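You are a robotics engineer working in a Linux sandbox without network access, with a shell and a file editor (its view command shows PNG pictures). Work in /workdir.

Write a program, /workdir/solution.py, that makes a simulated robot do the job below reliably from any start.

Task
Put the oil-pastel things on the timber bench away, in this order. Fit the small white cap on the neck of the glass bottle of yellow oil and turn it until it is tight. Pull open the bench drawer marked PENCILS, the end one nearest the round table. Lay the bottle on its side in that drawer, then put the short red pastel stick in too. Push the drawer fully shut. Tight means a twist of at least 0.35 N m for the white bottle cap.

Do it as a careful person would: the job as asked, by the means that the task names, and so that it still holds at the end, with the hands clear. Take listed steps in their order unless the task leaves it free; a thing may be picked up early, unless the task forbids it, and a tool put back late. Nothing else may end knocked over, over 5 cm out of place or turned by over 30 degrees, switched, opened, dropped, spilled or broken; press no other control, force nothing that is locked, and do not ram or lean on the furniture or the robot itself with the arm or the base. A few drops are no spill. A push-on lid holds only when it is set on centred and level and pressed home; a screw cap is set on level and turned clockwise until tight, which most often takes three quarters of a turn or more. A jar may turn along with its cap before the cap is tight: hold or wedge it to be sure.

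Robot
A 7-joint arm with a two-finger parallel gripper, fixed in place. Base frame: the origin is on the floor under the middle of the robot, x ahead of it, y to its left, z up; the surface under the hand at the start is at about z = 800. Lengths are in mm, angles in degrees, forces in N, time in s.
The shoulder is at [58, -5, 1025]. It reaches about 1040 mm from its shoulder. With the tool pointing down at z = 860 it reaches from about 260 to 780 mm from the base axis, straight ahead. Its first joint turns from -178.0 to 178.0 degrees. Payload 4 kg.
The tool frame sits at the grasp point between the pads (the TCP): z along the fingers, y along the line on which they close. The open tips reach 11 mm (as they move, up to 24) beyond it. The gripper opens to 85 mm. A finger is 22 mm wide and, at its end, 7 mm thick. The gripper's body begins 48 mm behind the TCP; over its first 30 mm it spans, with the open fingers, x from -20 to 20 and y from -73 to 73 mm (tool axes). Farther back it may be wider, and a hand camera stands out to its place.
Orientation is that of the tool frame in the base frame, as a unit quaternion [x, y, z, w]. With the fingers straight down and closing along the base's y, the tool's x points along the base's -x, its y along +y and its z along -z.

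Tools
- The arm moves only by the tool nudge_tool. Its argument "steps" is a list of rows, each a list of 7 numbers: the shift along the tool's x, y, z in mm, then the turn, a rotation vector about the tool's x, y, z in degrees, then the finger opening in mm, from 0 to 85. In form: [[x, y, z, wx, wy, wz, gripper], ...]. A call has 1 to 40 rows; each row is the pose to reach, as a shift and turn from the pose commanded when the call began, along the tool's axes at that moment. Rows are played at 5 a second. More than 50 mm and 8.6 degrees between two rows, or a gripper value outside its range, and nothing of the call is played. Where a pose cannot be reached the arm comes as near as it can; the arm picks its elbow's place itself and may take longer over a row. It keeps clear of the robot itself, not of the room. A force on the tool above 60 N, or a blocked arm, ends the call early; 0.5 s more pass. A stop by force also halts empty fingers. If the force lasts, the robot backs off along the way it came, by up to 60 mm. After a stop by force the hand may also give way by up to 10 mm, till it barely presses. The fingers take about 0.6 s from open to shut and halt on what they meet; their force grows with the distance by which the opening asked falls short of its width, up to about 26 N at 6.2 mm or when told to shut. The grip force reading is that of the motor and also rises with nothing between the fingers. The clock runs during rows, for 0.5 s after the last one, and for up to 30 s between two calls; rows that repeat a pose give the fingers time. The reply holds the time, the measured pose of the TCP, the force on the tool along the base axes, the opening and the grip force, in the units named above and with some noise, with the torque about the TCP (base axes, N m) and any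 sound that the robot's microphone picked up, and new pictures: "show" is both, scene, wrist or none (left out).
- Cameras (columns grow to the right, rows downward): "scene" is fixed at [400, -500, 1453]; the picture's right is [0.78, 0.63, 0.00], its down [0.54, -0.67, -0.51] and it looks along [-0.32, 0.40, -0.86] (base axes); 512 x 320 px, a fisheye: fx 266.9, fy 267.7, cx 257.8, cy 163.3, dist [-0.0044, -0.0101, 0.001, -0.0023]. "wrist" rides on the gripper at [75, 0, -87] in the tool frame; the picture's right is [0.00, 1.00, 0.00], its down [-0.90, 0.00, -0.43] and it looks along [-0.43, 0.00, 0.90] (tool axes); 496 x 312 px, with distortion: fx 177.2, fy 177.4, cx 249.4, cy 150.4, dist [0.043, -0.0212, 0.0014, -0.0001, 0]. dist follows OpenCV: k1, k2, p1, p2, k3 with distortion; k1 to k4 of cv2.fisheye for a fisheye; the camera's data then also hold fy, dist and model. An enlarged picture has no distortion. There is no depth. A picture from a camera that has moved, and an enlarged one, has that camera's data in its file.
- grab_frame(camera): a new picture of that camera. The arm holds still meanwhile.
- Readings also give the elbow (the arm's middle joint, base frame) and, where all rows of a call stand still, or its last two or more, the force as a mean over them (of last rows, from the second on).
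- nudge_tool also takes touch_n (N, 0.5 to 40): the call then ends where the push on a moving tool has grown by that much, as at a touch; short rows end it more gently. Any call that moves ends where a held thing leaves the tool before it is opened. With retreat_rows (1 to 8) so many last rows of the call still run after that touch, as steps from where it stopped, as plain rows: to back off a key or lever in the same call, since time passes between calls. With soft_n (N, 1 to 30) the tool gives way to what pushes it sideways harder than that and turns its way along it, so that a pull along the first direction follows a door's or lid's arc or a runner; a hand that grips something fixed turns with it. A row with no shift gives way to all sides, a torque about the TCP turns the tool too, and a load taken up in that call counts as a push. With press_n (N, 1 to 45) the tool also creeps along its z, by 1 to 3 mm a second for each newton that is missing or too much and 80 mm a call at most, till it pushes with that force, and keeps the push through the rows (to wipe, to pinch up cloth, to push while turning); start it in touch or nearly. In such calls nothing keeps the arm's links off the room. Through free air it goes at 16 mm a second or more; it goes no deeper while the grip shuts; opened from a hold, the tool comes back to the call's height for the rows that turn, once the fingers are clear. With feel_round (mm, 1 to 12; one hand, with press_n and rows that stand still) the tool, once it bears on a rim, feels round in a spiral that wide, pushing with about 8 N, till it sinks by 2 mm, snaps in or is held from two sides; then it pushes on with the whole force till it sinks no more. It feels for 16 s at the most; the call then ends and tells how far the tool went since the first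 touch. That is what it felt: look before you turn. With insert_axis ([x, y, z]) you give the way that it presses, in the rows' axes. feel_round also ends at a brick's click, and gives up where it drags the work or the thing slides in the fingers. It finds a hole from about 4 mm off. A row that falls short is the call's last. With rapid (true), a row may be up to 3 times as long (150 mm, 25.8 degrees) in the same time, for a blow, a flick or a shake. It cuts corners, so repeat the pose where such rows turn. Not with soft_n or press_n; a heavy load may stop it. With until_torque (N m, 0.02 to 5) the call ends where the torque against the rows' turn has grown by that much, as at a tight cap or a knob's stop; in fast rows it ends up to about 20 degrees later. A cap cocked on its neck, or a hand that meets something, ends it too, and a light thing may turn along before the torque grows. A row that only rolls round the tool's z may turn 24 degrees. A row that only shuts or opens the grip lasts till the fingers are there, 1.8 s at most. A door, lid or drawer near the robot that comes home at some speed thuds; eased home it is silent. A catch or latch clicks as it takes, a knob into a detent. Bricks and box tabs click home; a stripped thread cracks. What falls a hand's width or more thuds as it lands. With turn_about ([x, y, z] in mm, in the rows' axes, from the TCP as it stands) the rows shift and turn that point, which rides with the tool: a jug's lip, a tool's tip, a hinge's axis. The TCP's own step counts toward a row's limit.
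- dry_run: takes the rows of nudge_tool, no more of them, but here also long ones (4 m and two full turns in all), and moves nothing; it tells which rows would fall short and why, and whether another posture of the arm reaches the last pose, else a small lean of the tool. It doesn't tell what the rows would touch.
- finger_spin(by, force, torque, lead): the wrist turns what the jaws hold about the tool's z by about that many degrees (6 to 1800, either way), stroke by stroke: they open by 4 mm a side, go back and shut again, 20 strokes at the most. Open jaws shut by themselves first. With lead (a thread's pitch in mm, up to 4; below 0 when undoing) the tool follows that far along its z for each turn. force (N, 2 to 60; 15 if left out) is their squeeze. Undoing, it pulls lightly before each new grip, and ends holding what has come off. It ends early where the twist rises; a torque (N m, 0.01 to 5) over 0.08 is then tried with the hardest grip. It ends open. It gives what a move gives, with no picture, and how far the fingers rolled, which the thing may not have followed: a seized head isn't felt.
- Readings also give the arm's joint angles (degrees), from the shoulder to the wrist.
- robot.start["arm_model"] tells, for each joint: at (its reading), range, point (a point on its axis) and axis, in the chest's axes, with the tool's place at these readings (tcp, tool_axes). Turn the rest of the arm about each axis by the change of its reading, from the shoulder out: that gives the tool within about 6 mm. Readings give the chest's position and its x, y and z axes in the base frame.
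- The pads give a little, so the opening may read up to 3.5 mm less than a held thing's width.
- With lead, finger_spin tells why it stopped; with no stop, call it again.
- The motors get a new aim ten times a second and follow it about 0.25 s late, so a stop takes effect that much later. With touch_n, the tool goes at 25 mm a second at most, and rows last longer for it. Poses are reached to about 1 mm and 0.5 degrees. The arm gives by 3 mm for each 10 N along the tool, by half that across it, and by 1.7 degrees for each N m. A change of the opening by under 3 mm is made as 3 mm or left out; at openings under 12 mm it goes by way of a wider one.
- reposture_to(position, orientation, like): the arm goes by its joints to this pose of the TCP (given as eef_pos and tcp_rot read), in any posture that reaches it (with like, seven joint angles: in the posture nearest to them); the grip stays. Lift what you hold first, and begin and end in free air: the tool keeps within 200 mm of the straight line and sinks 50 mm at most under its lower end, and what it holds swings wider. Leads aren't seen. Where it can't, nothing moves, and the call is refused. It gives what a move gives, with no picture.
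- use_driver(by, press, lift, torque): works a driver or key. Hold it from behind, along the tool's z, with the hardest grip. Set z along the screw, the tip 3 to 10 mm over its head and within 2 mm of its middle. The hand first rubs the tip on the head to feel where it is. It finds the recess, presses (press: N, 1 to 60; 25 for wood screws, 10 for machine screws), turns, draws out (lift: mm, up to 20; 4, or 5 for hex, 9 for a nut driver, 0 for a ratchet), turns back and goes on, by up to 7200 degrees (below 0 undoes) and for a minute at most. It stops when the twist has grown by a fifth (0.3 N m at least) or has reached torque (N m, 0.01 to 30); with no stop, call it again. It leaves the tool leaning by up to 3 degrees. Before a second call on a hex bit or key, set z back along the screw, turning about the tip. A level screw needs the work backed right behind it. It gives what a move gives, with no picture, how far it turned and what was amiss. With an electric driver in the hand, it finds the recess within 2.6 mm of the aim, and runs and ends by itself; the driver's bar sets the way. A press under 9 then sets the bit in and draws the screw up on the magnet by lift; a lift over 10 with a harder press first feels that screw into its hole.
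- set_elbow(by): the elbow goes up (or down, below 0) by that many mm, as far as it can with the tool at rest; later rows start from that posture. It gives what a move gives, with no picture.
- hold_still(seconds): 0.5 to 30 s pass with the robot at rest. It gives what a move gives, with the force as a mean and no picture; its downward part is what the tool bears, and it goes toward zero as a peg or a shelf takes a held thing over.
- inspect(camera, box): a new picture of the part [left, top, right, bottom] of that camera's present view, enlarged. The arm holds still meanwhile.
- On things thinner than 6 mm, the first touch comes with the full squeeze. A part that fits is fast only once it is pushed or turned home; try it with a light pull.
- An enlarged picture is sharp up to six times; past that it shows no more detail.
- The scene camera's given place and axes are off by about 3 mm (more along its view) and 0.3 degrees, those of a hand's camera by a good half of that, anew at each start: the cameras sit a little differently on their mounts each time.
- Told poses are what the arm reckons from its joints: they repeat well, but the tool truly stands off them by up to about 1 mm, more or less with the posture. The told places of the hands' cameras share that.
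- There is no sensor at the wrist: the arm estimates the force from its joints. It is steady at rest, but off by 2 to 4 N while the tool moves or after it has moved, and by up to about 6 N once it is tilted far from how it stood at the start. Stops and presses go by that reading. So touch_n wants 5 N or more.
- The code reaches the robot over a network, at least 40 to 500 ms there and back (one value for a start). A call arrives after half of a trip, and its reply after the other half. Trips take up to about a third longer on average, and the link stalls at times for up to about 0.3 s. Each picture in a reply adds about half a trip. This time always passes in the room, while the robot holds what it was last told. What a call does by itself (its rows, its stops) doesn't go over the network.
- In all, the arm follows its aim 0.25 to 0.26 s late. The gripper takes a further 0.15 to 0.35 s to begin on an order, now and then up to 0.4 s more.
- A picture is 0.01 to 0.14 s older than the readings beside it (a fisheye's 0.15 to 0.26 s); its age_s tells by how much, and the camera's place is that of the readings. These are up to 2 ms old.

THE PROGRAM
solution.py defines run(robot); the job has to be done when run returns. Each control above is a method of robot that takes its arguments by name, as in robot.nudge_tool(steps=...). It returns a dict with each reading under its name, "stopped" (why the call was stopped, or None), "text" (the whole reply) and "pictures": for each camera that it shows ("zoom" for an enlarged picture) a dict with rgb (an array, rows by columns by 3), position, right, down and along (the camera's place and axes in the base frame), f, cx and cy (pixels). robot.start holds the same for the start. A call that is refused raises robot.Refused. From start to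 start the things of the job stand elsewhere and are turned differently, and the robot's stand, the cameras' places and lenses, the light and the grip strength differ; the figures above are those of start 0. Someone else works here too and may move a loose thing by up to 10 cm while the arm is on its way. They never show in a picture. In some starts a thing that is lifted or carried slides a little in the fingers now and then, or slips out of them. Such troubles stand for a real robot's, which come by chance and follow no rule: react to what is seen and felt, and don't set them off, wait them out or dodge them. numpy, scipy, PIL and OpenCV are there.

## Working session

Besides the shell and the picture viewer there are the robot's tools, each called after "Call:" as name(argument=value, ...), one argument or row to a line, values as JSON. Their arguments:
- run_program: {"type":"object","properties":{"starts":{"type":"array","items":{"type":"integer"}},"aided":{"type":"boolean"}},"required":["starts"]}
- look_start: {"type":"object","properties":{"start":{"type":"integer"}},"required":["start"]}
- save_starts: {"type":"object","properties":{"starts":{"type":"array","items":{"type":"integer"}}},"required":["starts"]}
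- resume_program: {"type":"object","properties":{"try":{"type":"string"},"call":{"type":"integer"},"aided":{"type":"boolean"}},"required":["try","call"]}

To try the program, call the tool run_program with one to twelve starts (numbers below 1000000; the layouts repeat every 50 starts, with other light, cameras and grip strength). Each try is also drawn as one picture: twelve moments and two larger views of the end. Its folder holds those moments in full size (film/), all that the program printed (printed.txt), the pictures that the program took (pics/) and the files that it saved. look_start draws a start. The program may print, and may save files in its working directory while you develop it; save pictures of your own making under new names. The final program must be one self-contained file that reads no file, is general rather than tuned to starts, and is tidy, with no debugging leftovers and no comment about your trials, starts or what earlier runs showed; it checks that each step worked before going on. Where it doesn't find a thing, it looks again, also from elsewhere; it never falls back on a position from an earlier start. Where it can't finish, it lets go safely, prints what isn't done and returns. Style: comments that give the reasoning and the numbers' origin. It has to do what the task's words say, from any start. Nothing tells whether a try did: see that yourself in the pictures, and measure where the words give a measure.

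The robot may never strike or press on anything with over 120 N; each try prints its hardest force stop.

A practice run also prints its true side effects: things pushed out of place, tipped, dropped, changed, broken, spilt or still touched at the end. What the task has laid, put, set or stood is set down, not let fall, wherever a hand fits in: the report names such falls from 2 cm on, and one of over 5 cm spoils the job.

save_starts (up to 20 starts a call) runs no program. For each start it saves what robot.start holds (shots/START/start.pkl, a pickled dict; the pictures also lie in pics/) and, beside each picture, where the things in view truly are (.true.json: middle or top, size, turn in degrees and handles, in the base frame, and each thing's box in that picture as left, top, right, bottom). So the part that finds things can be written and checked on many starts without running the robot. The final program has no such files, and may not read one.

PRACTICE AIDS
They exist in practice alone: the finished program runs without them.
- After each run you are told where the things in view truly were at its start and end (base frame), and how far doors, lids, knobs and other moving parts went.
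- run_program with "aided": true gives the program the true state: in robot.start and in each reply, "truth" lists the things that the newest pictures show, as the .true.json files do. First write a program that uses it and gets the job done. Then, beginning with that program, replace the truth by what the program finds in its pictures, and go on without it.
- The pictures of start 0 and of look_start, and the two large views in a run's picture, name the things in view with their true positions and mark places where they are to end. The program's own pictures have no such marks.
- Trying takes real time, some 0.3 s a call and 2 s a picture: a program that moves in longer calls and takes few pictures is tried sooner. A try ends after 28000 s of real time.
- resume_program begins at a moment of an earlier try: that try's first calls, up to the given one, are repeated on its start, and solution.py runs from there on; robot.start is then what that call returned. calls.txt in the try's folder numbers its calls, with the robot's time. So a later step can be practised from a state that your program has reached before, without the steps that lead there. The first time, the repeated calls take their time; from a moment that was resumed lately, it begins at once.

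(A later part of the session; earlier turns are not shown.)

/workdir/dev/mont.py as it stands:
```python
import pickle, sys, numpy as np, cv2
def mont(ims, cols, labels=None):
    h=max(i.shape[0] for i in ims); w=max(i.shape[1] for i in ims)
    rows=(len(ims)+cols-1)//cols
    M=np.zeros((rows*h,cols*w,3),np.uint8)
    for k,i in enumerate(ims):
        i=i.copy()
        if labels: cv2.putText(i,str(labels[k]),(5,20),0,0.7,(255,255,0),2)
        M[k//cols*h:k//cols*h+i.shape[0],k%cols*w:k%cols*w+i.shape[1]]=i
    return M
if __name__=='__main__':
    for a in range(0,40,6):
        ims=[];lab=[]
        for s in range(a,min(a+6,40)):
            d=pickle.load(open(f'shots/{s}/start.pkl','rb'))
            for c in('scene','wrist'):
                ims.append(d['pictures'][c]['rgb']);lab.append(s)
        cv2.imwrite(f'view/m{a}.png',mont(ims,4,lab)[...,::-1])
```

View /workdir/view/m0.png

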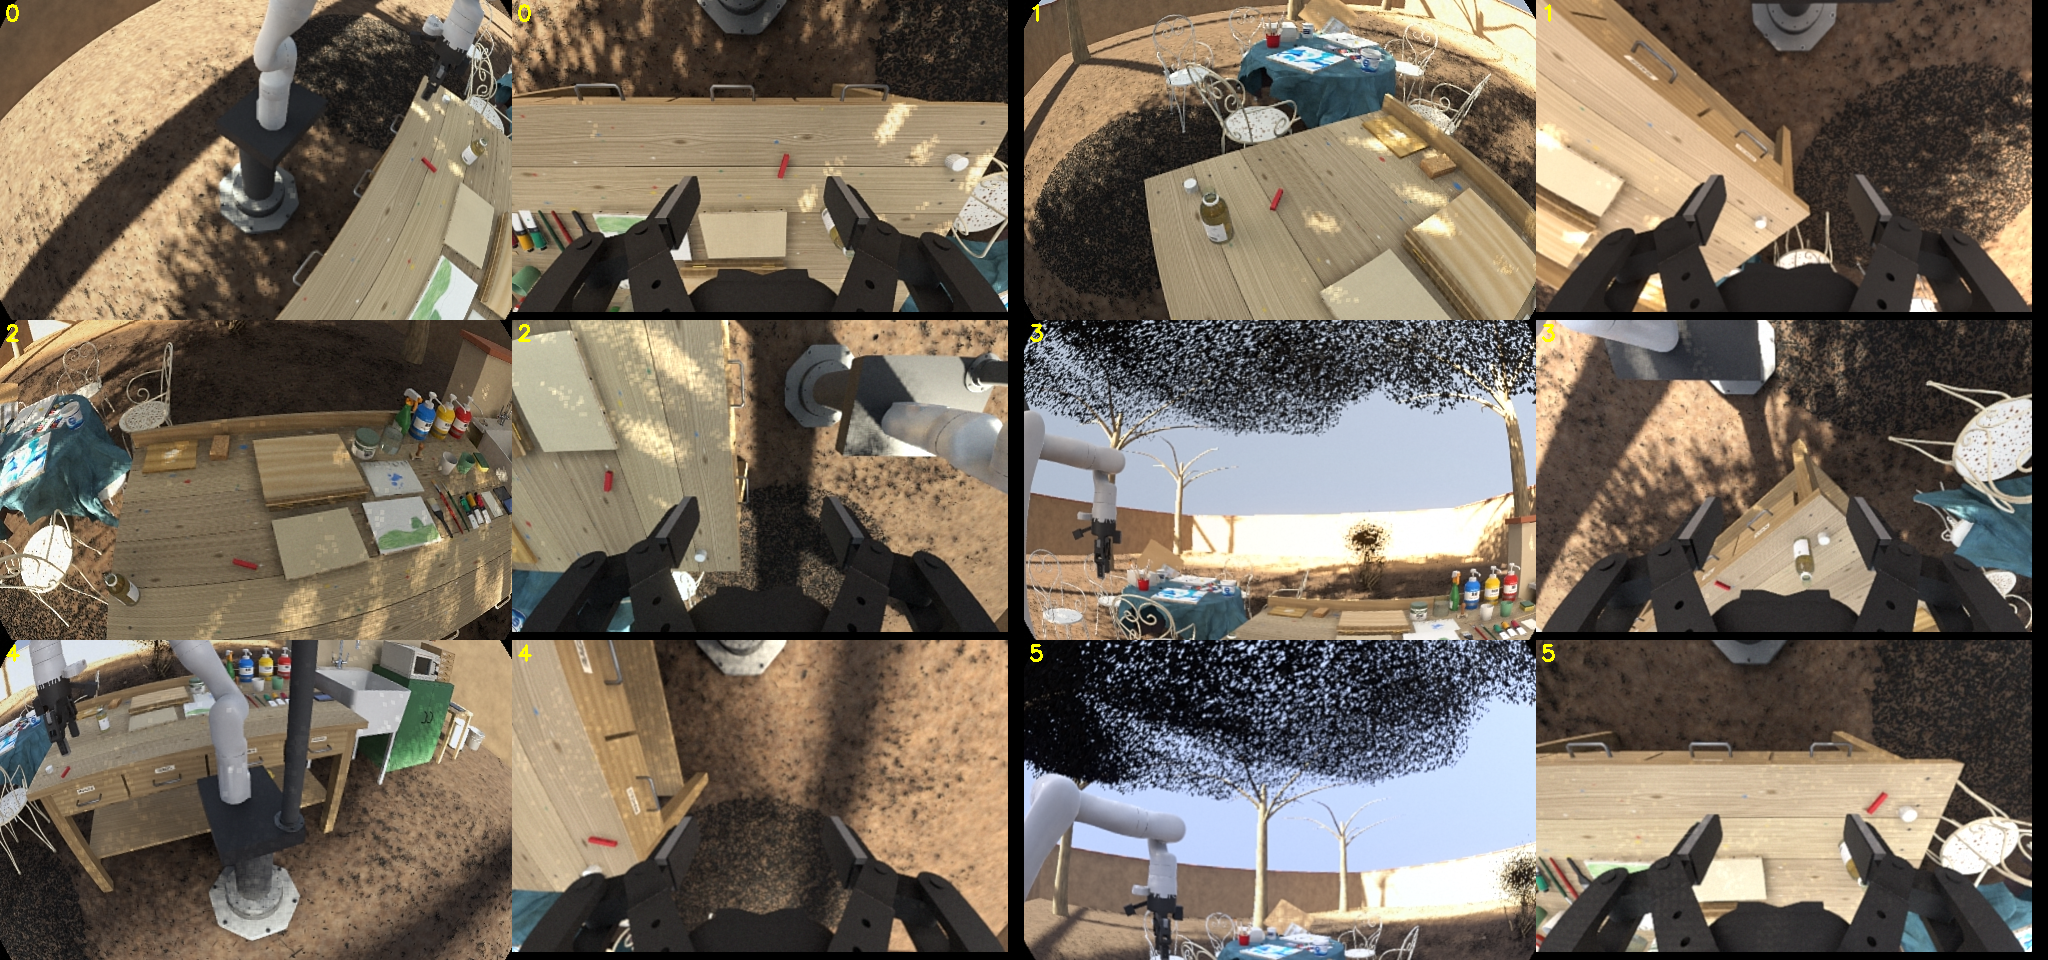

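View /workdir/view/m6.png

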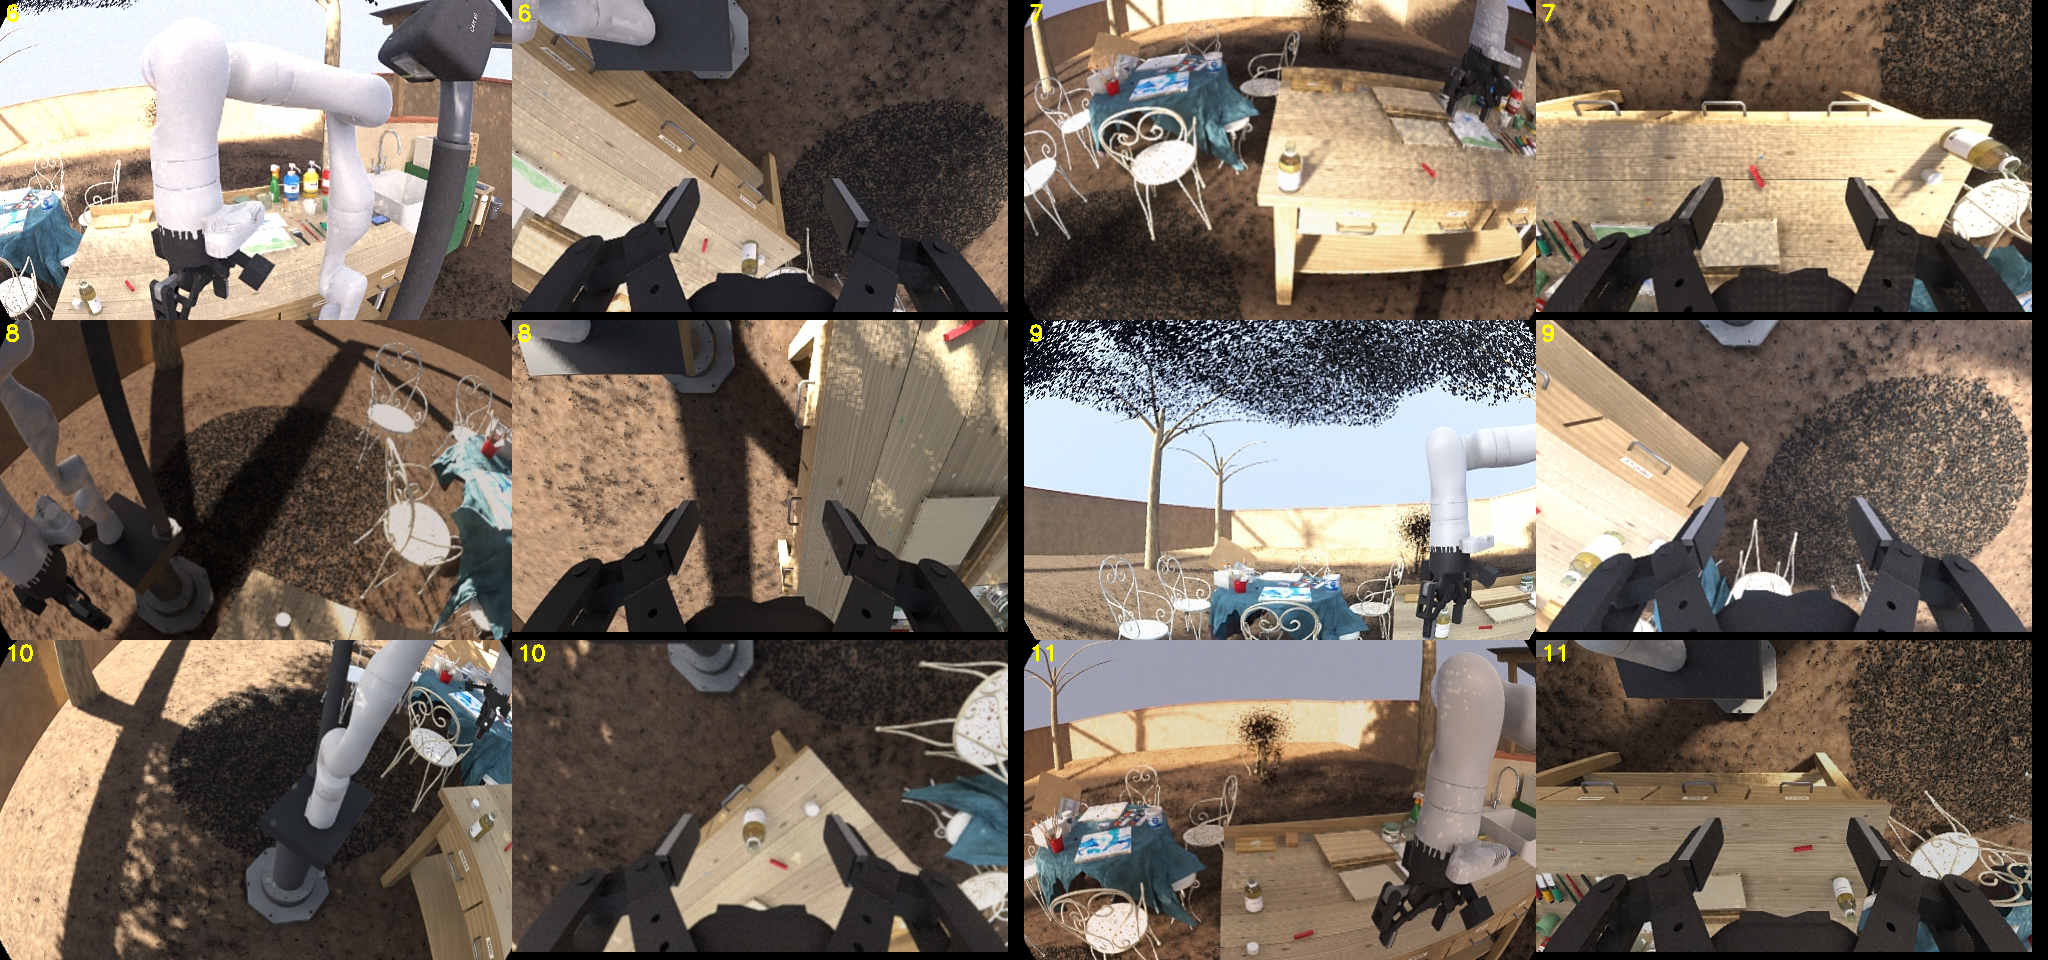

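```bash
cd /workdir; cat > dev/truth.py <<'E'
import pickle, json, numpy as np, os
def truth(s):
    th={}
    for c in ('scene','wrist'):
        for t in json.load(open(f'/workdir/shots/{s}/pics/000_{c}.true.json'))['things']:
            th.setdefault(t['name'],t)
    return th
def bench(s):
    dr=truth(s)['pencils drawer']
    h=np.array(dr['handles'][0][:2]); v=-np.array(dr['axis'][:2]); v/=np.linalg.norm(v)
    u=np.array([-v[1],v[0]])   # toward the table end
    return h,u,v
if __name__=='__main__':
  for s in range(40):
    th=truth(s); h,u,v=bench(s); d=pickle.load(open(f'shots/{s}/start.pkl','rb'))
    f=lambda p:(int(round((np.array(p[:2])-h)@u)),int(round((np.array(p[:2])-h)@v)))
    r=lambda p:int(np.hypot(p[0]-60,p[1]))
    b=th['linseed oil bottle']['centre'];p=th['dark red pastel']['centre'];c=th.get('white bottle cap')
    print(s,'yaw',round(np.degrees(np.arctan2(v[1],v[0]))),'base',f([0,0]),'sh',f([60,0]),'hr',r(h),'| bottle',f(b),r(b),'| pastel',f(p),r(p),'| cap',c and (f(c['centre']),r(c['centre'])), 'cam',f(d['pictures']['scene']['position']),d['pictures']['scene']['position'][2])
E
python3 dev/truth.py
```

```text
0 yaw 0 base (-367, -425) sh (-367, -365) hr 517 | bottle (-78, 310) 734 | pastel (-216, 171) 556 | cap None cam (-867, -25) 1453.0
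1 yaw -45 base (-267, -475) sh (-225, -433) hr 487 | bottle (13, 185) 662 | pastel (51, 339) 819 | cap None cam (-338, 161) 1293.0
2 yaw -90 base (-317, -425) sh (-257, -425) hr 496 | bottle (209, 299) 861 | pastel (-104, 367) 806 | cap None cam (-97, 75) 1453.0
3 yaw 45 base (332, -576) sh (290, -533) hr 606 | bottle (117, 123) 678 | pastel (-248, 71) 809 | cap None cam (-304, -646) 1293.0
4 yaw -90 base (-617, -225) sh (-557, -225) hr 600 | bottle (-63, 422) 814 | pastel (78, 90) 708 | cap None cam (-397, -875) 1293.0
5 yaw 0 base (-317, -525) sh (-317, -465) hr 562 | bottle (50, 264) 816 | pastel (102, 127) 725 | cap None cam (-817, -125) 1293.0
6 yaw -45 base (-618, -225) sh (-576, -182) hr 603 | bottle (106, 126) 748 | pastel (-16, 250) 707 | cap None cam (-229, -543) 1453.0
7 yaw 0 base (-317, -525) sh (-317, -465) hr 562 | bottle (200, 59) 736 | pastel (-247, 161) 629 | cap None cam (183, -475) 1293.0
8 yaw 90 base (233, -475) sh (173, -475) hr 505 | bottle (28, 420) 906 | pastel (139, 250) 725 | cap ((183, 155), 630) cam (13, 175) 1453.0
9 yaw -45 base (-317, -525) sh (-275, -483) hr 555 | bottle (79, 221) 787 | pastel (-140, 279) 773 | cap None cam (298, -829) 1293.0
10 yaw 45 base (282, -525) sh (240, -483) hr 539 | bottle (56, 62) 574 | pastel (-27, 249) 778 | cap ((182, 154), 639) cam (-227, -723) 1453.0
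11 yaw 0 base (-317, -425) sh (-317, -365) hr 483 | bottle (163, 340) 852 | pastel (20, 190) 649 | cap None cam (183, -375) 1453.0
12 yaw 45 base (282, -525) sh (240, -483) hr 539 | bottle (258, 325) 807 | pastel (13, 57) 585 | cap None cam (-460, -702) 1293.0
13 yaw 45 base (783, -125) sh (740, -83) hr 744 | bottle (161, 460) 793 | pastel (52, 303) 789 | cap None cam (288, -549) 1293.0
14 yaw 45 base (783, -125) sh (740, -83) hr 744 | bottle (95, 462) 844 | pastel (105, 161) 680 | cap None cam (394, -443) 1293.0
15 yaw 0 base (233, -475) sh (233, -415) hr 475 | bottle (-1, 116) 580 | pastel (107, 337) 762 | cap ((183, 155), 572) cam (733, -425) 1293.0
16 yaw 90 base (232, -475) sh (172, -475) hr 505 | bottle (79, 506) 985 | pastel (30, 384) 870 | cap None cam (-168, 25) 1293.0
17 yaw 0 base (-417, -525) sh (-417, -465) hr 624 | bottle (-57, 278) 825 | pastel (115, 121) 791 | cap None cam (83, -475) 1293.0
18 yaw 45 base (233, -575) sh (190, -532) hr 565 | bottle (247, 314) 848 | pastel (-145, 397) 987 | cap None cam (-383, -879) 1293.0
19 yaw 0 base (183, -525) sh (183, -465) hr 499 | bottle (79, 509) 979 | pastel (-28, 298) 791 | cap None cam (-467, -475) 1293.0
20 yaw -90 base (-368, -425) sh (-308, -425) hr 524 | bottle (6, 409) 891 | pastel (22, 264) 763 | cap None cam (-148, 75) 1453.0
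21 yaw 0 base (-367, -425) sh (-367, -365) hr 517 | bottle (76, 99) 641 | pastel (58, 368) 847 | cap None cam (283, -375) 1453.0
22 yaw 45 base (733, -175) sh (690, -133) hr 702 | bottle (187, 512) 818 | pastel (37, 136) 706 | cap ((182, 154), 583) cam (117, -479) 1293.0
23 yaw 0 base (-367, -375) sh (-367, -315) hr 483 | bottle (186, 349) 864 | pastel (-238, 239) 568 | cap None cam (283, -325) 1293.0
24 yaw 0 base (-317, -425) sh (-317, -365) hr 483 | bottle (-76, 380) 783 | pastel (-84, 195) 606 | cap None cam (-817, -25) 1453.0
25 yaw -45 base (233, -575) sh (275, -532) hr 599 | bottle (129, 442) 985 | pastel (-293, 152) 889 | cap ((183, 155), 693) cam (-71, 40) 1453.0
26 yaw -45 base (-267, -475) sh (-225, -433) hr 487 | bottle (214, 56) 656 | pastel (19, 322) 792 | cap None cam (122, -793) 1293.0
27 yaw -90 base (-317, -375) sh (-257, -375) hr 454 | bottle (190, 300) 809 | pastel (-80, 261) 660 | cap None cam (83, -1025) 1293.0
28 yaw -90 base (-268, -375) sh (-208, -375) hr 428 | bottle (28, 478) 885 | pastel (-85, 121) 511 | cap None cam (132, -875) 1293.0
29 yaw -90 base (-317, -425) sh (-257, -425) hr 496 | bottle (80, 414) 904 | pastel (-73, 380) 825 | cap ((183, 155), 728) cam (83, -1075) 1453.0
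30 yaw -45 base (-267, -475) sh (-225, -433) hr 487 | bottle (-81, 258) 705 | pastel (-3, 177) 648 | cap None cam (122, -793) 1293.0
31 yaw 90 base (733, -175) sh (673, -175) hr 695 | bottle (164, 470) 821 | pastel (-30, 382) 896 | cap ((183, 155), 590) cam (333, -825) 1293.0
32 yaw -45 base (-367, -425) sh (-325, -383) hr 501 | bottle (-83, 338) 759 | pastel (9, 296) 756 | cap None cam (-565, 84) 1293.0
33 yaw 0 base (233, -475) sh (233, -415) hr 475 | bottle (158, 391) 809 | pastel (-36, 364) 824 | cap None cam (883, -425) 1293.0
34 yaw 45 base (332, -576) sh (290, -533) hr 606 | bottle (131, 73) 626 | pastel (165, 251) 794 | cap None cam (757, -81) 1453.0
35 yaw 45 base (-218, -525) sh (-260, -482) hr 547 | bottle (-47, 291) 802 | pastel (74, 334) 882 | cap None cam (-20, -16) 1293.0
36 yaw -45 base (-267, -475) sh (-225, -433) hr 487 | bottle (76, 333) 822 | pastel (-138, 381) 818 | cap None cam (228, -899) 1453.0
37 yaw -45 base (-317, -425) sh (-275, -383) hr 471 | bottle (66, 420) 872 | pastel (-123, 161) 564 | cap None cam (71, -743) 1293.0
38 yaw -45 base (-618, -225) sh (-576, -182) hr 603 | bottle (-102, 321) 691 | pastel (148, 219) 828 | cap None cam (-109, -423) 1293.0
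39 yaw 45 base (733, -175) sh (690, -133) hr 702 | bottle (138, 404) 770 | pastel (15, 127) 723 | cap None cam (117, -479) 1293.0
```

View /workdir/view/m12.png

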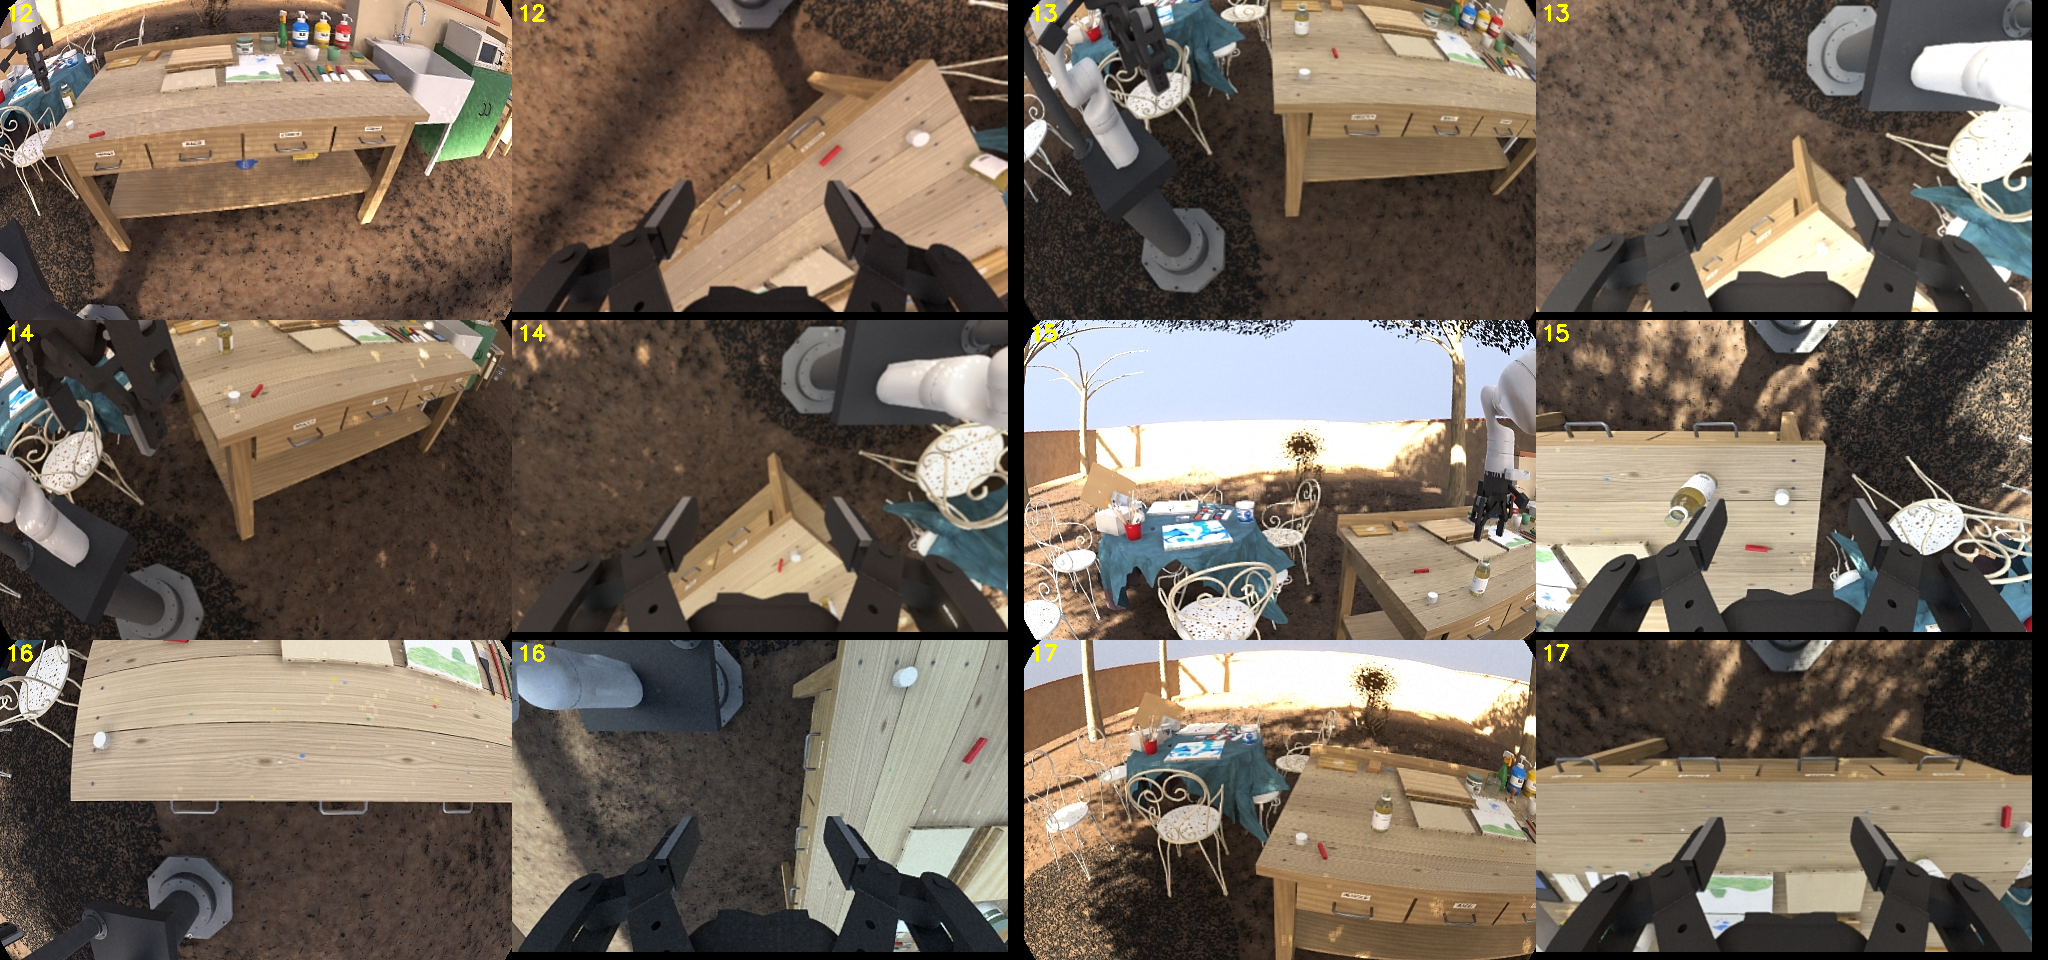

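```bash
cd /workdir; cat > dev/xlib.py <<'E'
import numpy as np, cv2, pickle, json
from scipy.spatial.transform import Rotation as Rot
def unit(v): v=np.asarray(v,float); return v/np.linalg.norm(v)
def tool(heading, pitch, roll=0):
    """heading deg, pitch deg below horizontal; camera on top/far side when roll=0"""
    h,p=np.radians([heading,pitch])
    f=np.array([np.cos(h),np.sin(h),0]); up=np.array([0,0,1.])
    z=f*np.cos(p)-up*np.sin(p); x=f*np.sin(p)+up*np.cos(p)
    R=np.column_stack([x,np.cross(z,x),z])
    return R@Rot.from_euler('z',roll,degrees=True).as_matrix()
class X:
    def __init__(s,robot):
        s.r=robot; s.last=robot.start; s.g=85; s.n=0
    def upd(s,o,tag=''):
        if 'eef_pos' in o: s.last=o
        print('--',tag,o['text'].replace('\n',' | '))
        return o
    @property
    def p(s): return np.array(s.last['eef_pos'])
    @property
    def R(s): return Rot.from_quat(s.last['tcp_rot']).as_matrix()
    def go(s,p=None,R=None,g=None,step=40,astep=8,tag='go',**kw):
        p0,R0=s.p,s.R
        p=p0 if p is None else np.array(p,float); R=R0 if R is None else R
        if g is not None: s.g=g
        d=R0.T@(p-p0); w=Rot.from_matrix(R0.T@R).as_rotvec(degrees=True)
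        n=int(max(1,np.ceil(np.linalg.norm(d)/step),np.ceil(np.linalg.norm(w)/astep)))
        if n>40:
            s.go(p0+(p-p0)/2,R0@Rot.from_rotvec(w/2,degrees=True).as_matrix(),g,step,astep,tag,**kw)
            return s.go(p,R,g,step,astep,tag,**kw)
        rows=[[*map(float,d*k/n),*map(float,w*k/n),s.g] for k in range(1,n+1)]
        return s.upd(s.r.nudge_tool(steps=rows,**kw),tag)
    def grip(s,g,n=5,**kw):
        s.g=g
        return s.upd(s.r.nudge_tool(steps=[[0,0,0,0,0,0,g]]*n,**kw),'grip')
    def rep(s,p,R,like=None):
        kw={} if like is None else dict(like=list(map(float,like)))
        return s.upd(s.r.reposture_to(position=list(map(float,p)),orientation=list(map(float,Rot.from_matrix(R).as_quat())),**kw),'rep')
    def shot(s,name,box=None,cam='wrist'):
        o=s.r.grab_frame(camera=cam) if box is None else s.r.inspect(camera=cam,box=[int(b) for b in box])
        pic=list(o['pictures'].values())[0]
        print('shot',name,{k:(v if k!='rgb' else v.shape) for k,v in pic.items()}, [k for k in o if k not in('pictures','text')], o.get('truth'))
        pickle.dump(pic,open(name+'.pkl','wb'))
        return pic
def proj(pic,P):
    P=np.atleast_2d(P)-pic['position']
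    x=P@pic['right'];y=P@pic['down'];z=P@pic['along']
    a,b=x/z,y/z
    d=pic.get('dist')
    if d is not None and pic.get('model')=='radial':
        r2=a*a+b*b;k=1+d[0]*r2+d[1]*r2*r2
        a,b=a*k+2*d[2]*a*b+d[3]*(r2+2*a*a),b*k+d[2]*(r2+2*b*b)+2*d[3]*a*b
    return np.column_stack([pic['cx']+pic['f']*a,pic['cy']+pic.get('fy',pic['f'])*b])
def ray(pic,uv):
    uv=np.atleast_2d(uv).astype(float)
    K=np.array([[pic['f'],0,pic['cx']],[0,pic.get('fy',pic['f']),pic['cy']],[0,0,1]])
    d=pic.get('dist')
    n=cv2.undistortPoints(uv[:,None,:],K,None if d is None else np.array(d,float))[:,0]
    return n[:,:1]*pic['right']+n[:,1:]*pic['down']+pic['along']
def onz(pic,uv,z):
    r=ray(pic,uv); return pic['position']+r*((z-pic['position'][2])/r[:,2:])
def boxat(pic,P,w):
    c=proj(pic,P)[0]; h=w*312/496
    return [c[0]-w/2,c[1]-h/2,c[0]+w/2,c[1]+h/2]
E
cat > dev/e1.py <<'E'
def run(robot):
    x=X(robot)
    print(robot.start.get('truth'))
    x.go([480,330,1150],tool(0,70,180))
    p=x.shot('a')
    x.shot('a_cap',boxat(p,[580,550,811],90))
    x.rep([380,330,1100],tool(0,90,0))
    p=x.shot('b')
    x.go([450,330,1100],tool(0,55,0))
    p=x.shot('c')
    x.shot('c_bot',boxat(p,[735,289,871],130))
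    x.go([500,289,900],tool(0,10,0))
    p=x.shot('d')
    x.shot('d_bot',boxat(p,[735,289,871],220))
    x.go([330,367,900],tool(0,30,0))
    x.go([330,367,740],tool(0,30,0))
    p=x.shot('e')
    x.shot('e_h',boxat(p,[425,367,690],300))
E
cat dev/xlib.py dev/e1.py > solution.py
```

```text
(no output)
```

Call:
run_program(
  starts=[0],
  aided=true,
)

```text
start 0: the program ran to its end; ended at 23 s after 15 calls; force stops 0; side effects: none; picture: runs/004_start0/film.png
truly, at the start (base frame, mm): linseed oil bottle middle [735.0, 289.0, 871.0], turned -102.0 degrees; pencils drawer middle [647.0, 367.0, 670.0], slid to 0.0 (shut 0.0, open 340.0); dark red pastel middle [596.0, 151.0, 806.0], turned -102.0 degrees
truly, at the end (base frame, mm): linseed oil bottle middle [735.0, 289.0, 871.0], turned -102.0 degrees; pencils drawer middle [647.0, 367.0, 670.0], slid to 0.0 (shut 0.0, open 340.0); dark red pastel middle [596.0, 151.0, 806.0], turned -102.0 degrees; white bottle cap middle [580.0, 550.0, 811.0], turned -90.0 degrees
truly, parts that move: pencils drawer slides from 0 (shut) to 340 (open) mm: 0 at the start, 0 to 0 on the way, 0 at the end; rags drawer slides from 0 (shut) to 340 (open) mm: 0 at the start, 0 to 0 on the way, 0 at the end
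, 1024.7] | chest axes: [[1.0, 0.0001, 0.0], [-0.0001, 1.0, 0.0], [0.0, 0.0, 1.0]]
-- go time: 21.9 | eef_pos: [330.0, 366.5, 739.0] | tcp_rot: [0.867, -0.002, 0.499, 0.003] | force: [-2.2, 1.1, -1.0] | moment: [-0.38, -0.41, 0.02] | grip_width: 85.3 | grasp_force: 0.0 | joint angles: [56.8, 79.3, -46.2, 116.5, 106.5, 105.9, -175.2] | elbow: [292.0, 341.0, 1106.8] | joints allow a turn about the tool's z of: [0.0, -350.0] | chest position: [0.1, -0.0, 1024.7] | chest axes: [[1.0, 0.0, 0.0], [0.0, 1.0, 0.0], [0.0, 0.0, 1.0]]
shot e {'position': array([291.5, 366.4, 847.6]), 'right': array([-5.6e-03, -1.0e+00,  8.0e-04]), 'down': array([-0.826 ,  0.0042, -0.5637]), 'along': array([ 0.5637, -0.0038, -0.826 ]), 'f': 177.2, 'cx': 249.4, 'cy': 150.4, 'fy': 177.4, 'dist': array([ 0.043 , -0.0212,  0.0014, -0.0001,  0.    ]), 'model': 'radial', 'age_s': 0.049, 'rgb': (312, 496, 3)} ['stopped', 'taken', 'truth'] [{'name': 'linseed oil bottle', 'centre': [735.0, 289.0, 871.0], 'size': [58.0, 57.0, 143.0], 'yaw': -102.0, 'tilt': 0, 'foot_top_z': [800.0, 943.0]}, {'name': 'pencils drawer', 'centre': [647.0, 367.0, 670.0], 'handles': [[425.0, 367.0, 690.0]], 'moves': 'slides', 'axis': [-1.0, 0.0, 0.0], 'now': 0.0, 'shut_open': [0.0, 340.0]}, {'name': 'dark red pastel', 'centre': [596.0, 151.0, 806.0], 'size': [12.0, 64.0, 12.0], 'yaw': -102.0, 'tilt': 0, 'foot_top_z': [800.0, 812.0]}, {'name': 'white bottle cap', 'centre': [580.0, 550.0, 811.0], 'size': [34.0, 34.0, 22.0], 'yaw': -90.0, 'tilt': 0, 'foot_top_z': [800.0, 822.0]}]
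shot e_h {'position': array([291.5, 366.5, 848. ]), 'right': array([-4.7e-03, -1.0e+00,  3.0e-04]), 'down': array([-0.8259,  0.0037, -0.5639]), 'along': array([ 0.5639, -0.0029, -0.8259]), 'f': 295.6, 'cx': 250.0, 'cy': 186.7, 'age_s': 0.028, 'rgb': (312, 496, 3)} ['stopped', '1.67 times; it has an f, cx and cy of its own', 'truth'] [{'name': 'linseed oil bottle', 'centre': [735.0, 289.0, 871.0], 'size': [58.0, 57.0, 143.0], 'yaw': -102.0, 'tilt': 0, 'foot_top_z': [800.0, 943.0]}, {'name': 'pencils drawer', 'centre': [647.0, 367.0, 670.0], 'handles': [[425.0, 367.0, 690.0]], 'moves': 'slides', 'axis': [-1.0, 0.0, 0.0], 'now': 0.0, 'shut_open': [0.0, 340.0]}, {'name': 'dark red pastel', 'centre': [596.0, 151.0, 806.0], 'size': [12.0, 64.0, 12.0], 'yaw': -102.0, 'tilt': 0, 'foot_top_z': [800.0, 812.0]}, {'name': 'white bottle cap', 'centre': [580.0, 550.0, 811.0], 'size': [34.0, 34.0, 22.0], 'yaw': -90.0, 'tilt': 0, 'foot_top_z': [800.0, 822.0]}]
```

```bash
cd /workdir; ls -R runs/004_start0 | head -60; cat runs/004_start0/calls.txt; grep '^--' runs/004_start0/printed.txt | cut -c1-420; cat > dev/show.py <<'E'
import sys,glob,cv2,os
sys.path.insert(0,'/workdir/dev')
from mont import mont
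out=sys.argv[1]; cols=int(sys.argv[2]); fs=sys.argv[3:]
ims=[cv2.imread(f) for f in fs]
cv2.imwrite(out,mont(ims,cols,[os.path.basename(f)[:-4] for f in fs]))
E
python3 dev/show.py view/a.png 3 runs/004_start0/pics/*wrist*.png runs/004_start0/pics/*zoom*.png
```

```text
runs/004_start0:
a.pkl
a_cap.pkl
b.pkl
c.pkl
c_bot.pkl
calls.txt
d.pkl
d_bot.pkl
e.pkl
e_h.pkl
film
film.png
pics
printed.txt
solution.py

runs/004_start0/film:
00_0s.png
01_0s.png
02_11s.png
03_11s.png
04_11s.png
05_11s.png
06_18s.png
07_18s.png
08_18s.png
09_18s.png
10_23s.png
11_23s.png

runs/004_start0/pics:
000_scene.json
000_scene.png
000_wrist.json
000_wrist.png
002_wrist.json
002_wrist.png
003_zoom.json
003_zoom.png
006_wrist.json
006_wrist.png
008_wrist.json
008_wrist.png
009_zoom.json
009_zoom.png
012_wrist.json
012_wrist.png
013_zoom.json
013_zoom.png
016_wrist.json
016_wrist.png
017_zoom.json
017_zoom.png
1 2.2 s nudge_tool
2 2.3 s grab_frame
3 2.6 s inspect
4 11.4 s reposture_to
5 11.6 s grab_frame
6 13.4 s nudge_tool
7 13.6 s grab_frame
8 13.8 s inspect
9 18.1 s nudge_tool
10 18.3 s grab_frame
11 18.6 s inspect
12 20.3 s nudge_tool
13 21.9 s nudge_tool
14 22.1 s grab_frame
15 22.4 s inspect
-- go time: 2.2 | eef_pos: [479.9, 330.9, 1149.8] | tcp_rot: [0.001, 0.985, 0.001, 0.173] | force: [-0.7, 0.6, -1.0] | moment: [-0.23, -0.09, 0.07] | grip_width: 85.3 | grasp_force: 0.1 | joint angles: [17.4, 27.1, -52.1, 65.3, 39.0, 87.6, 117.0] | elbow: [240.8, 48.0, 1402.1] | joints allow a turn about the tool's z of: [310.0, -70.0] | chest position: [0.1, -0.0, 1024.7] | chest axes: [[1.0, 0.0001, 0.0], [-0.0001,
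-- rep time: 11.4 | eef_pos: [380.6, 330.2, 1099.8] | tcp_rot: [1.0, 0.002, 0.001, 0.001] | force: [-1.5, 0.7, -1.3] | moment: [-0.01, -0.09, 0.0] | grip_width: 85.3 | grasp_force: 0.0 | joint angles: [56.4, 20.3, 16.3, 72.0, -5.5, 88.3, -40.6] | elbow: [145.9, 120.2, 1419.0] | chest position: [0.1, -0.0, 1024.7] | chest axes: [[1.0, 0.0, 0.0], [0.0, 1.0, 0.0], [0.0, 0.0, 1.0]]
-- go time: 13.4 | eef_pos: [449.2, 329.6, 1100.0] | tcp_rot: [0.955, -0.002, 0.297, 0.0] | force: [-2.0, 0.5, -1.0] | moment: [-0.1, -0.35, 0.11] | grip_width: 85.3 | grasp_force: 0.1 | joint angles: [72.6, 12.2, 19.6, 93.2, 28.1, 57.0, -65.9] | elbow: [93.0, 85.1, 1436.1] | joints allow a turn about the tool's z of: [120.0, -250.0] | chest position: [0.1, -0.0, 1024.7] | chest axes: [[1.0, 0.0, 0.0], [0.0, 1.0, 0.0
-- go time: 18.1 | eef_pos: [501.1, 288.9, 900.7] | tcp_rot: [0.765, -0.001, 0.644, 0.001] | force: [-1.7, 0.7, -0.2] | moment: [-0.35, -0.12, 0.02] | grip_width: 85.3 | grasp_force: 0.1 | joint angles: [47.0, 58.8, -23.7, 128.8, 119.1, 100.3, -174.6] | elbow: [309.0, 258.0, 1245.1] | joints allow a turn about the tool's z of: [10.0, -360.0] | chest position: [0.1, -0.0, 1024.7] | chest axes: [[1.0, 0.0, 0.0], [0.0, 
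-- go time: 20.3 | eef_pos: [329.8, 366.6, 899.7] | tcp_rot: [0.865, 0.002, 0.502, -0.002] | force: [-1.8, 1.4, -0.9] | moment: [-0.22, -0.33, 0.01] | grip_width: 85.3 | grasp_force: 0.0 | joint angles: [59.5, 49.3, -44.1, 121.3, 89.5, 92.4, -162.0] | elbow: [226.0, 268.8, 1303.0] | joints allow a turn about the tool's z of: [10.0, -330.0] | chest position: [0.1, -0.0, 1024.7] | chest axes: [[1.0, 0.0001, 0.0], [-0.0
-- go time: 21.9 | eef_pos: [330.0, 366.5, 739.0] | tcp_rot: [0.867, -0.002, 0.499, 0.003] | force: [-2.2, 1.1, -1.0] | moment: [-0.38, -0.41, 0.02] | grip_width: 85.3 | grasp_force: 0.0 | joint angles: [56.8, 79.3, -46.2, 116.5, 106.5, 105.9, -175.2] | elbow: [292.0, 341.0, 1106.8] | joints allow a turn about the tool's z of: [0.0, -350.0] | chest position: [0.1, -0.0, 1024.7] | chest axes: [[1.0, 0.0, 0.0], [0.0, 1
```

View /workdir/runs/004_start0/film.png

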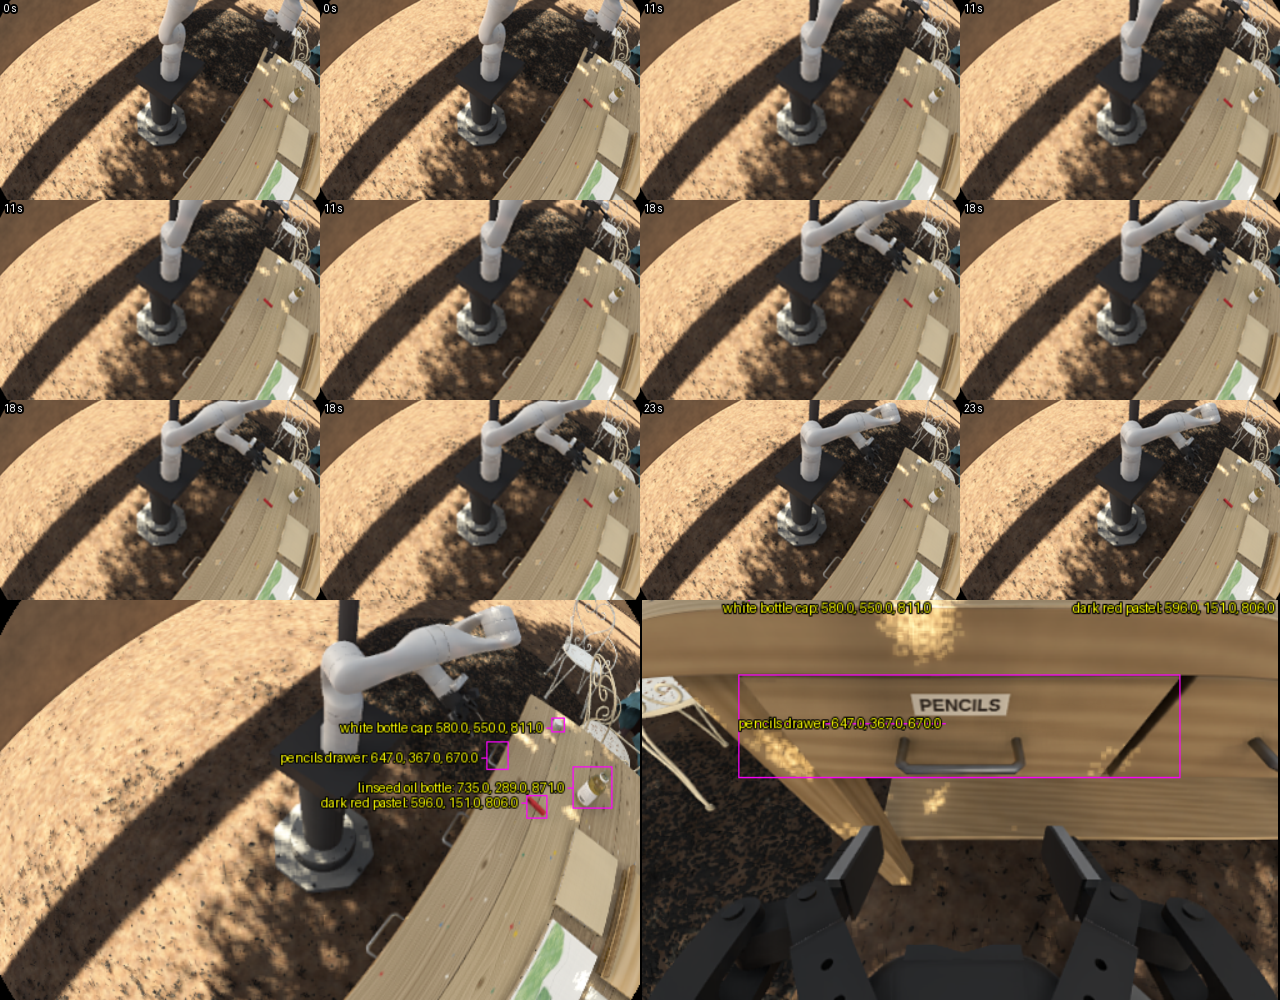

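View /workdir/view/a.png

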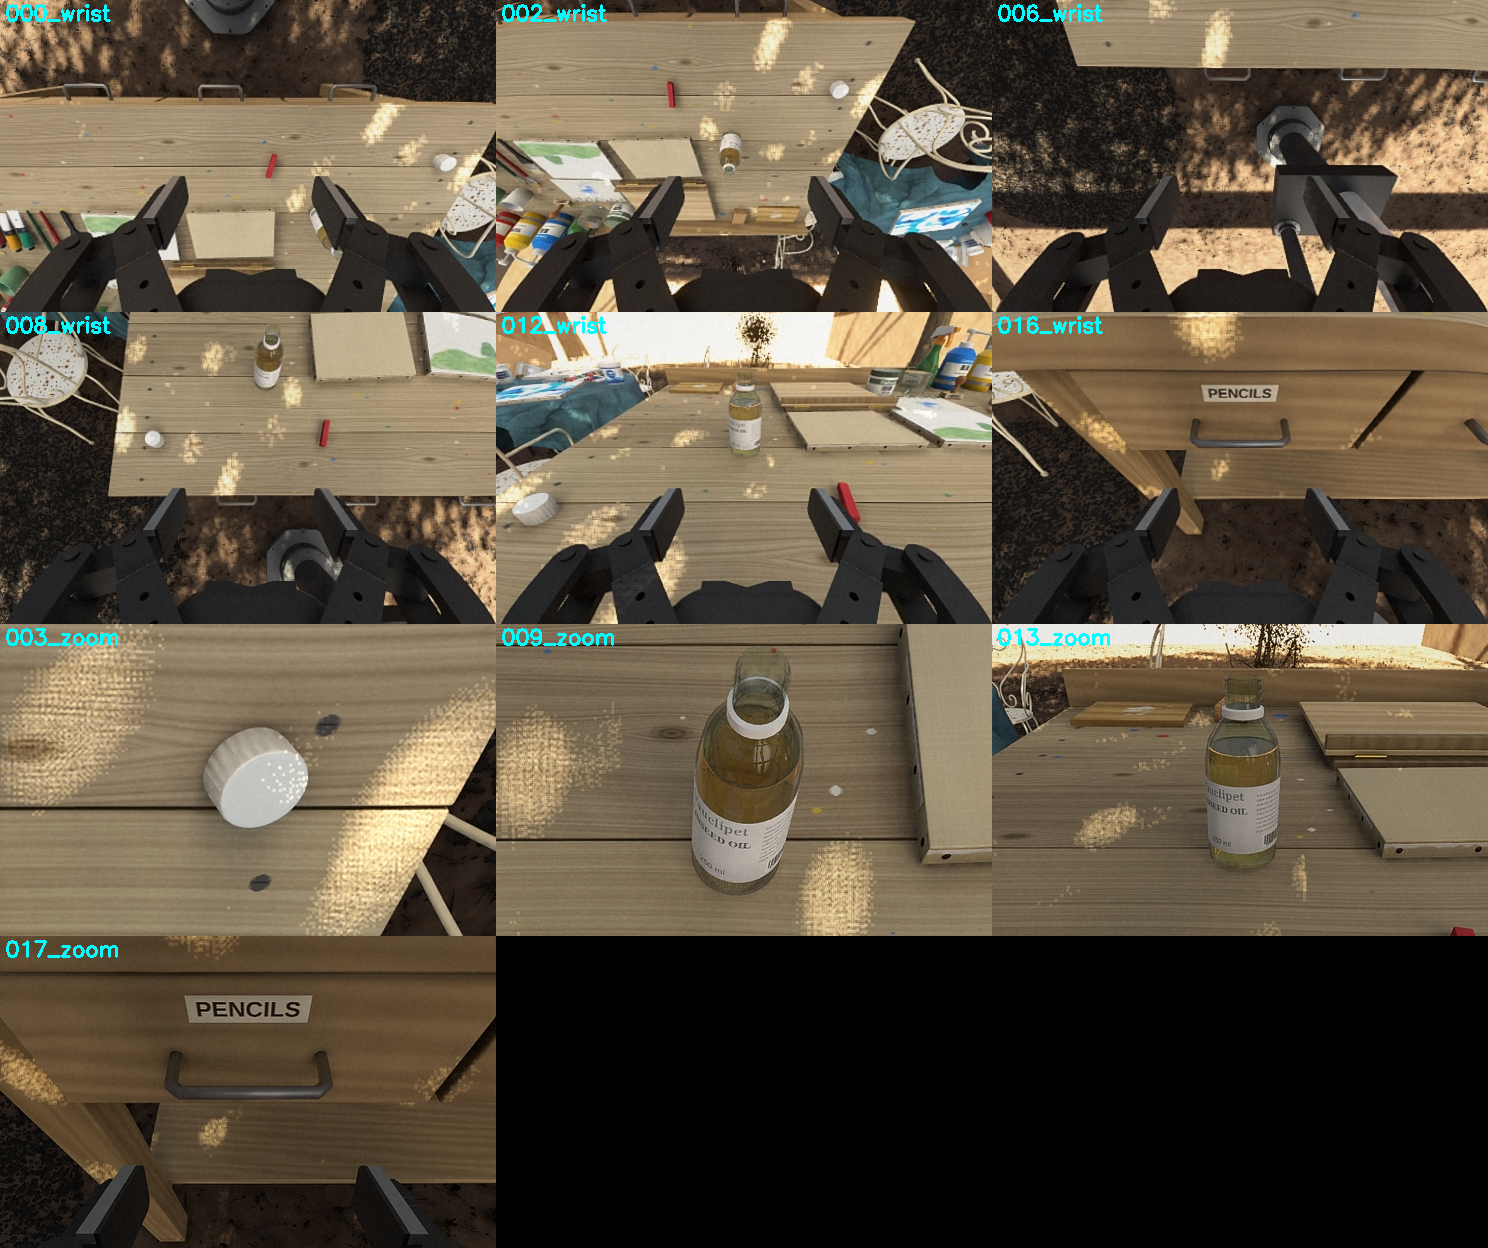

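```bash
cd /workdir; cat > dev/m1.py <<'E'
import sys; sys.path.insert(0,'dev')
from xlib import *
L=lambda n:pickle.load(open(f'runs/004_start0/{n}.pkl','rb'))
c=L('c'); print('corner',onz(c,[[108,184],[300,185],[490,185],[125,0]],800))
b=L('b'); print(onz(b,[[87,66],[250,68]],800))
e=L('e_h')
def onx(pic,uv,x):
    r=ray(pic,uv); return pic['position']+r*((x-pic['position'][0])/r[:,:1])
print('bar',onz(e,[[172,156],[325,156],[250,150],[250,163]],690))
print('posts',onz(e,[[176,118],[321,118]],690))
for x in (455,460): print(x,onx(e,[[185,59],[312,59],[190,87],[307,87],[250,37],[250,167],[438,165]],x))
d=L('d_bot')
cv2.imwrite('view/a.png',cv2.resize(d['rgb'][40:260,170:330,::-1],None,fx=5,fy=5,interpolation=cv2.INTER_CUBIC))
print(onx(d,[[250,y] for y in (55,80,88,95,130,165,230,245)],735))
E
python3 dev/m1.py
```

```text
corner [[ 451.33315304  649.31878988  800.        ]
 [ 446.72421706  214.51806235  800.        ]
 [ 446.82337514 -216.98475204  800.        ]
 [ 937.15287809  662.85138374  800.        ]]
[[451.18600187 645.17174861 800.        ]
 [450.56413648 329.24416504 800.        ]]
bar [[425.51444546 420.15101045 690.        ]
 [425.0406109  313.57541734 690.        ]
 [430.80260336 365.79780657 690.        ]
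 [419.02652659 365.8530446  690.        ]]
posts [[463.62001822 422.56313313 690.        ]
 [463.13217953 311.02286558 690.        ]]
455 [[455.         404.70752227 744.69820142]
 [455.         328.41339155 744.49430787]
 [455.         405.04401915 724.7530325 ]
 [455.         328.23078091 724.50366015]
 [455.         365.70530817 758.05198281]
 [455.         365.66879631 639.7569824 ]
 [455.         198.36335836 641.68151426]]
460 [[460.         405.87594803 741.53912501]
 [460.         327.24866346 741.32899618]
 [460.         406.22273533 720.98401209]
 [460.         327.0604684  720.72701367]
 [460.         365.68100567 755.30127892]
 [460.         365.64337723 633.38869439]
 [460.         193.22156504 635.37208045]]
[[735.         288.6788093  942.58870562]
 [735.         288.70656815 926.50536268]
 [735.         288.71584556 921.13007702]
 [735.         288.72412875 916.33083297]
 [735.         288.76802647 890.8967003 ]
 [735.         288.81653872 862.78893246]
 [735.         288.92162596 801.90188382]
 [735.         288.9491881  785.9325124 ]]
```

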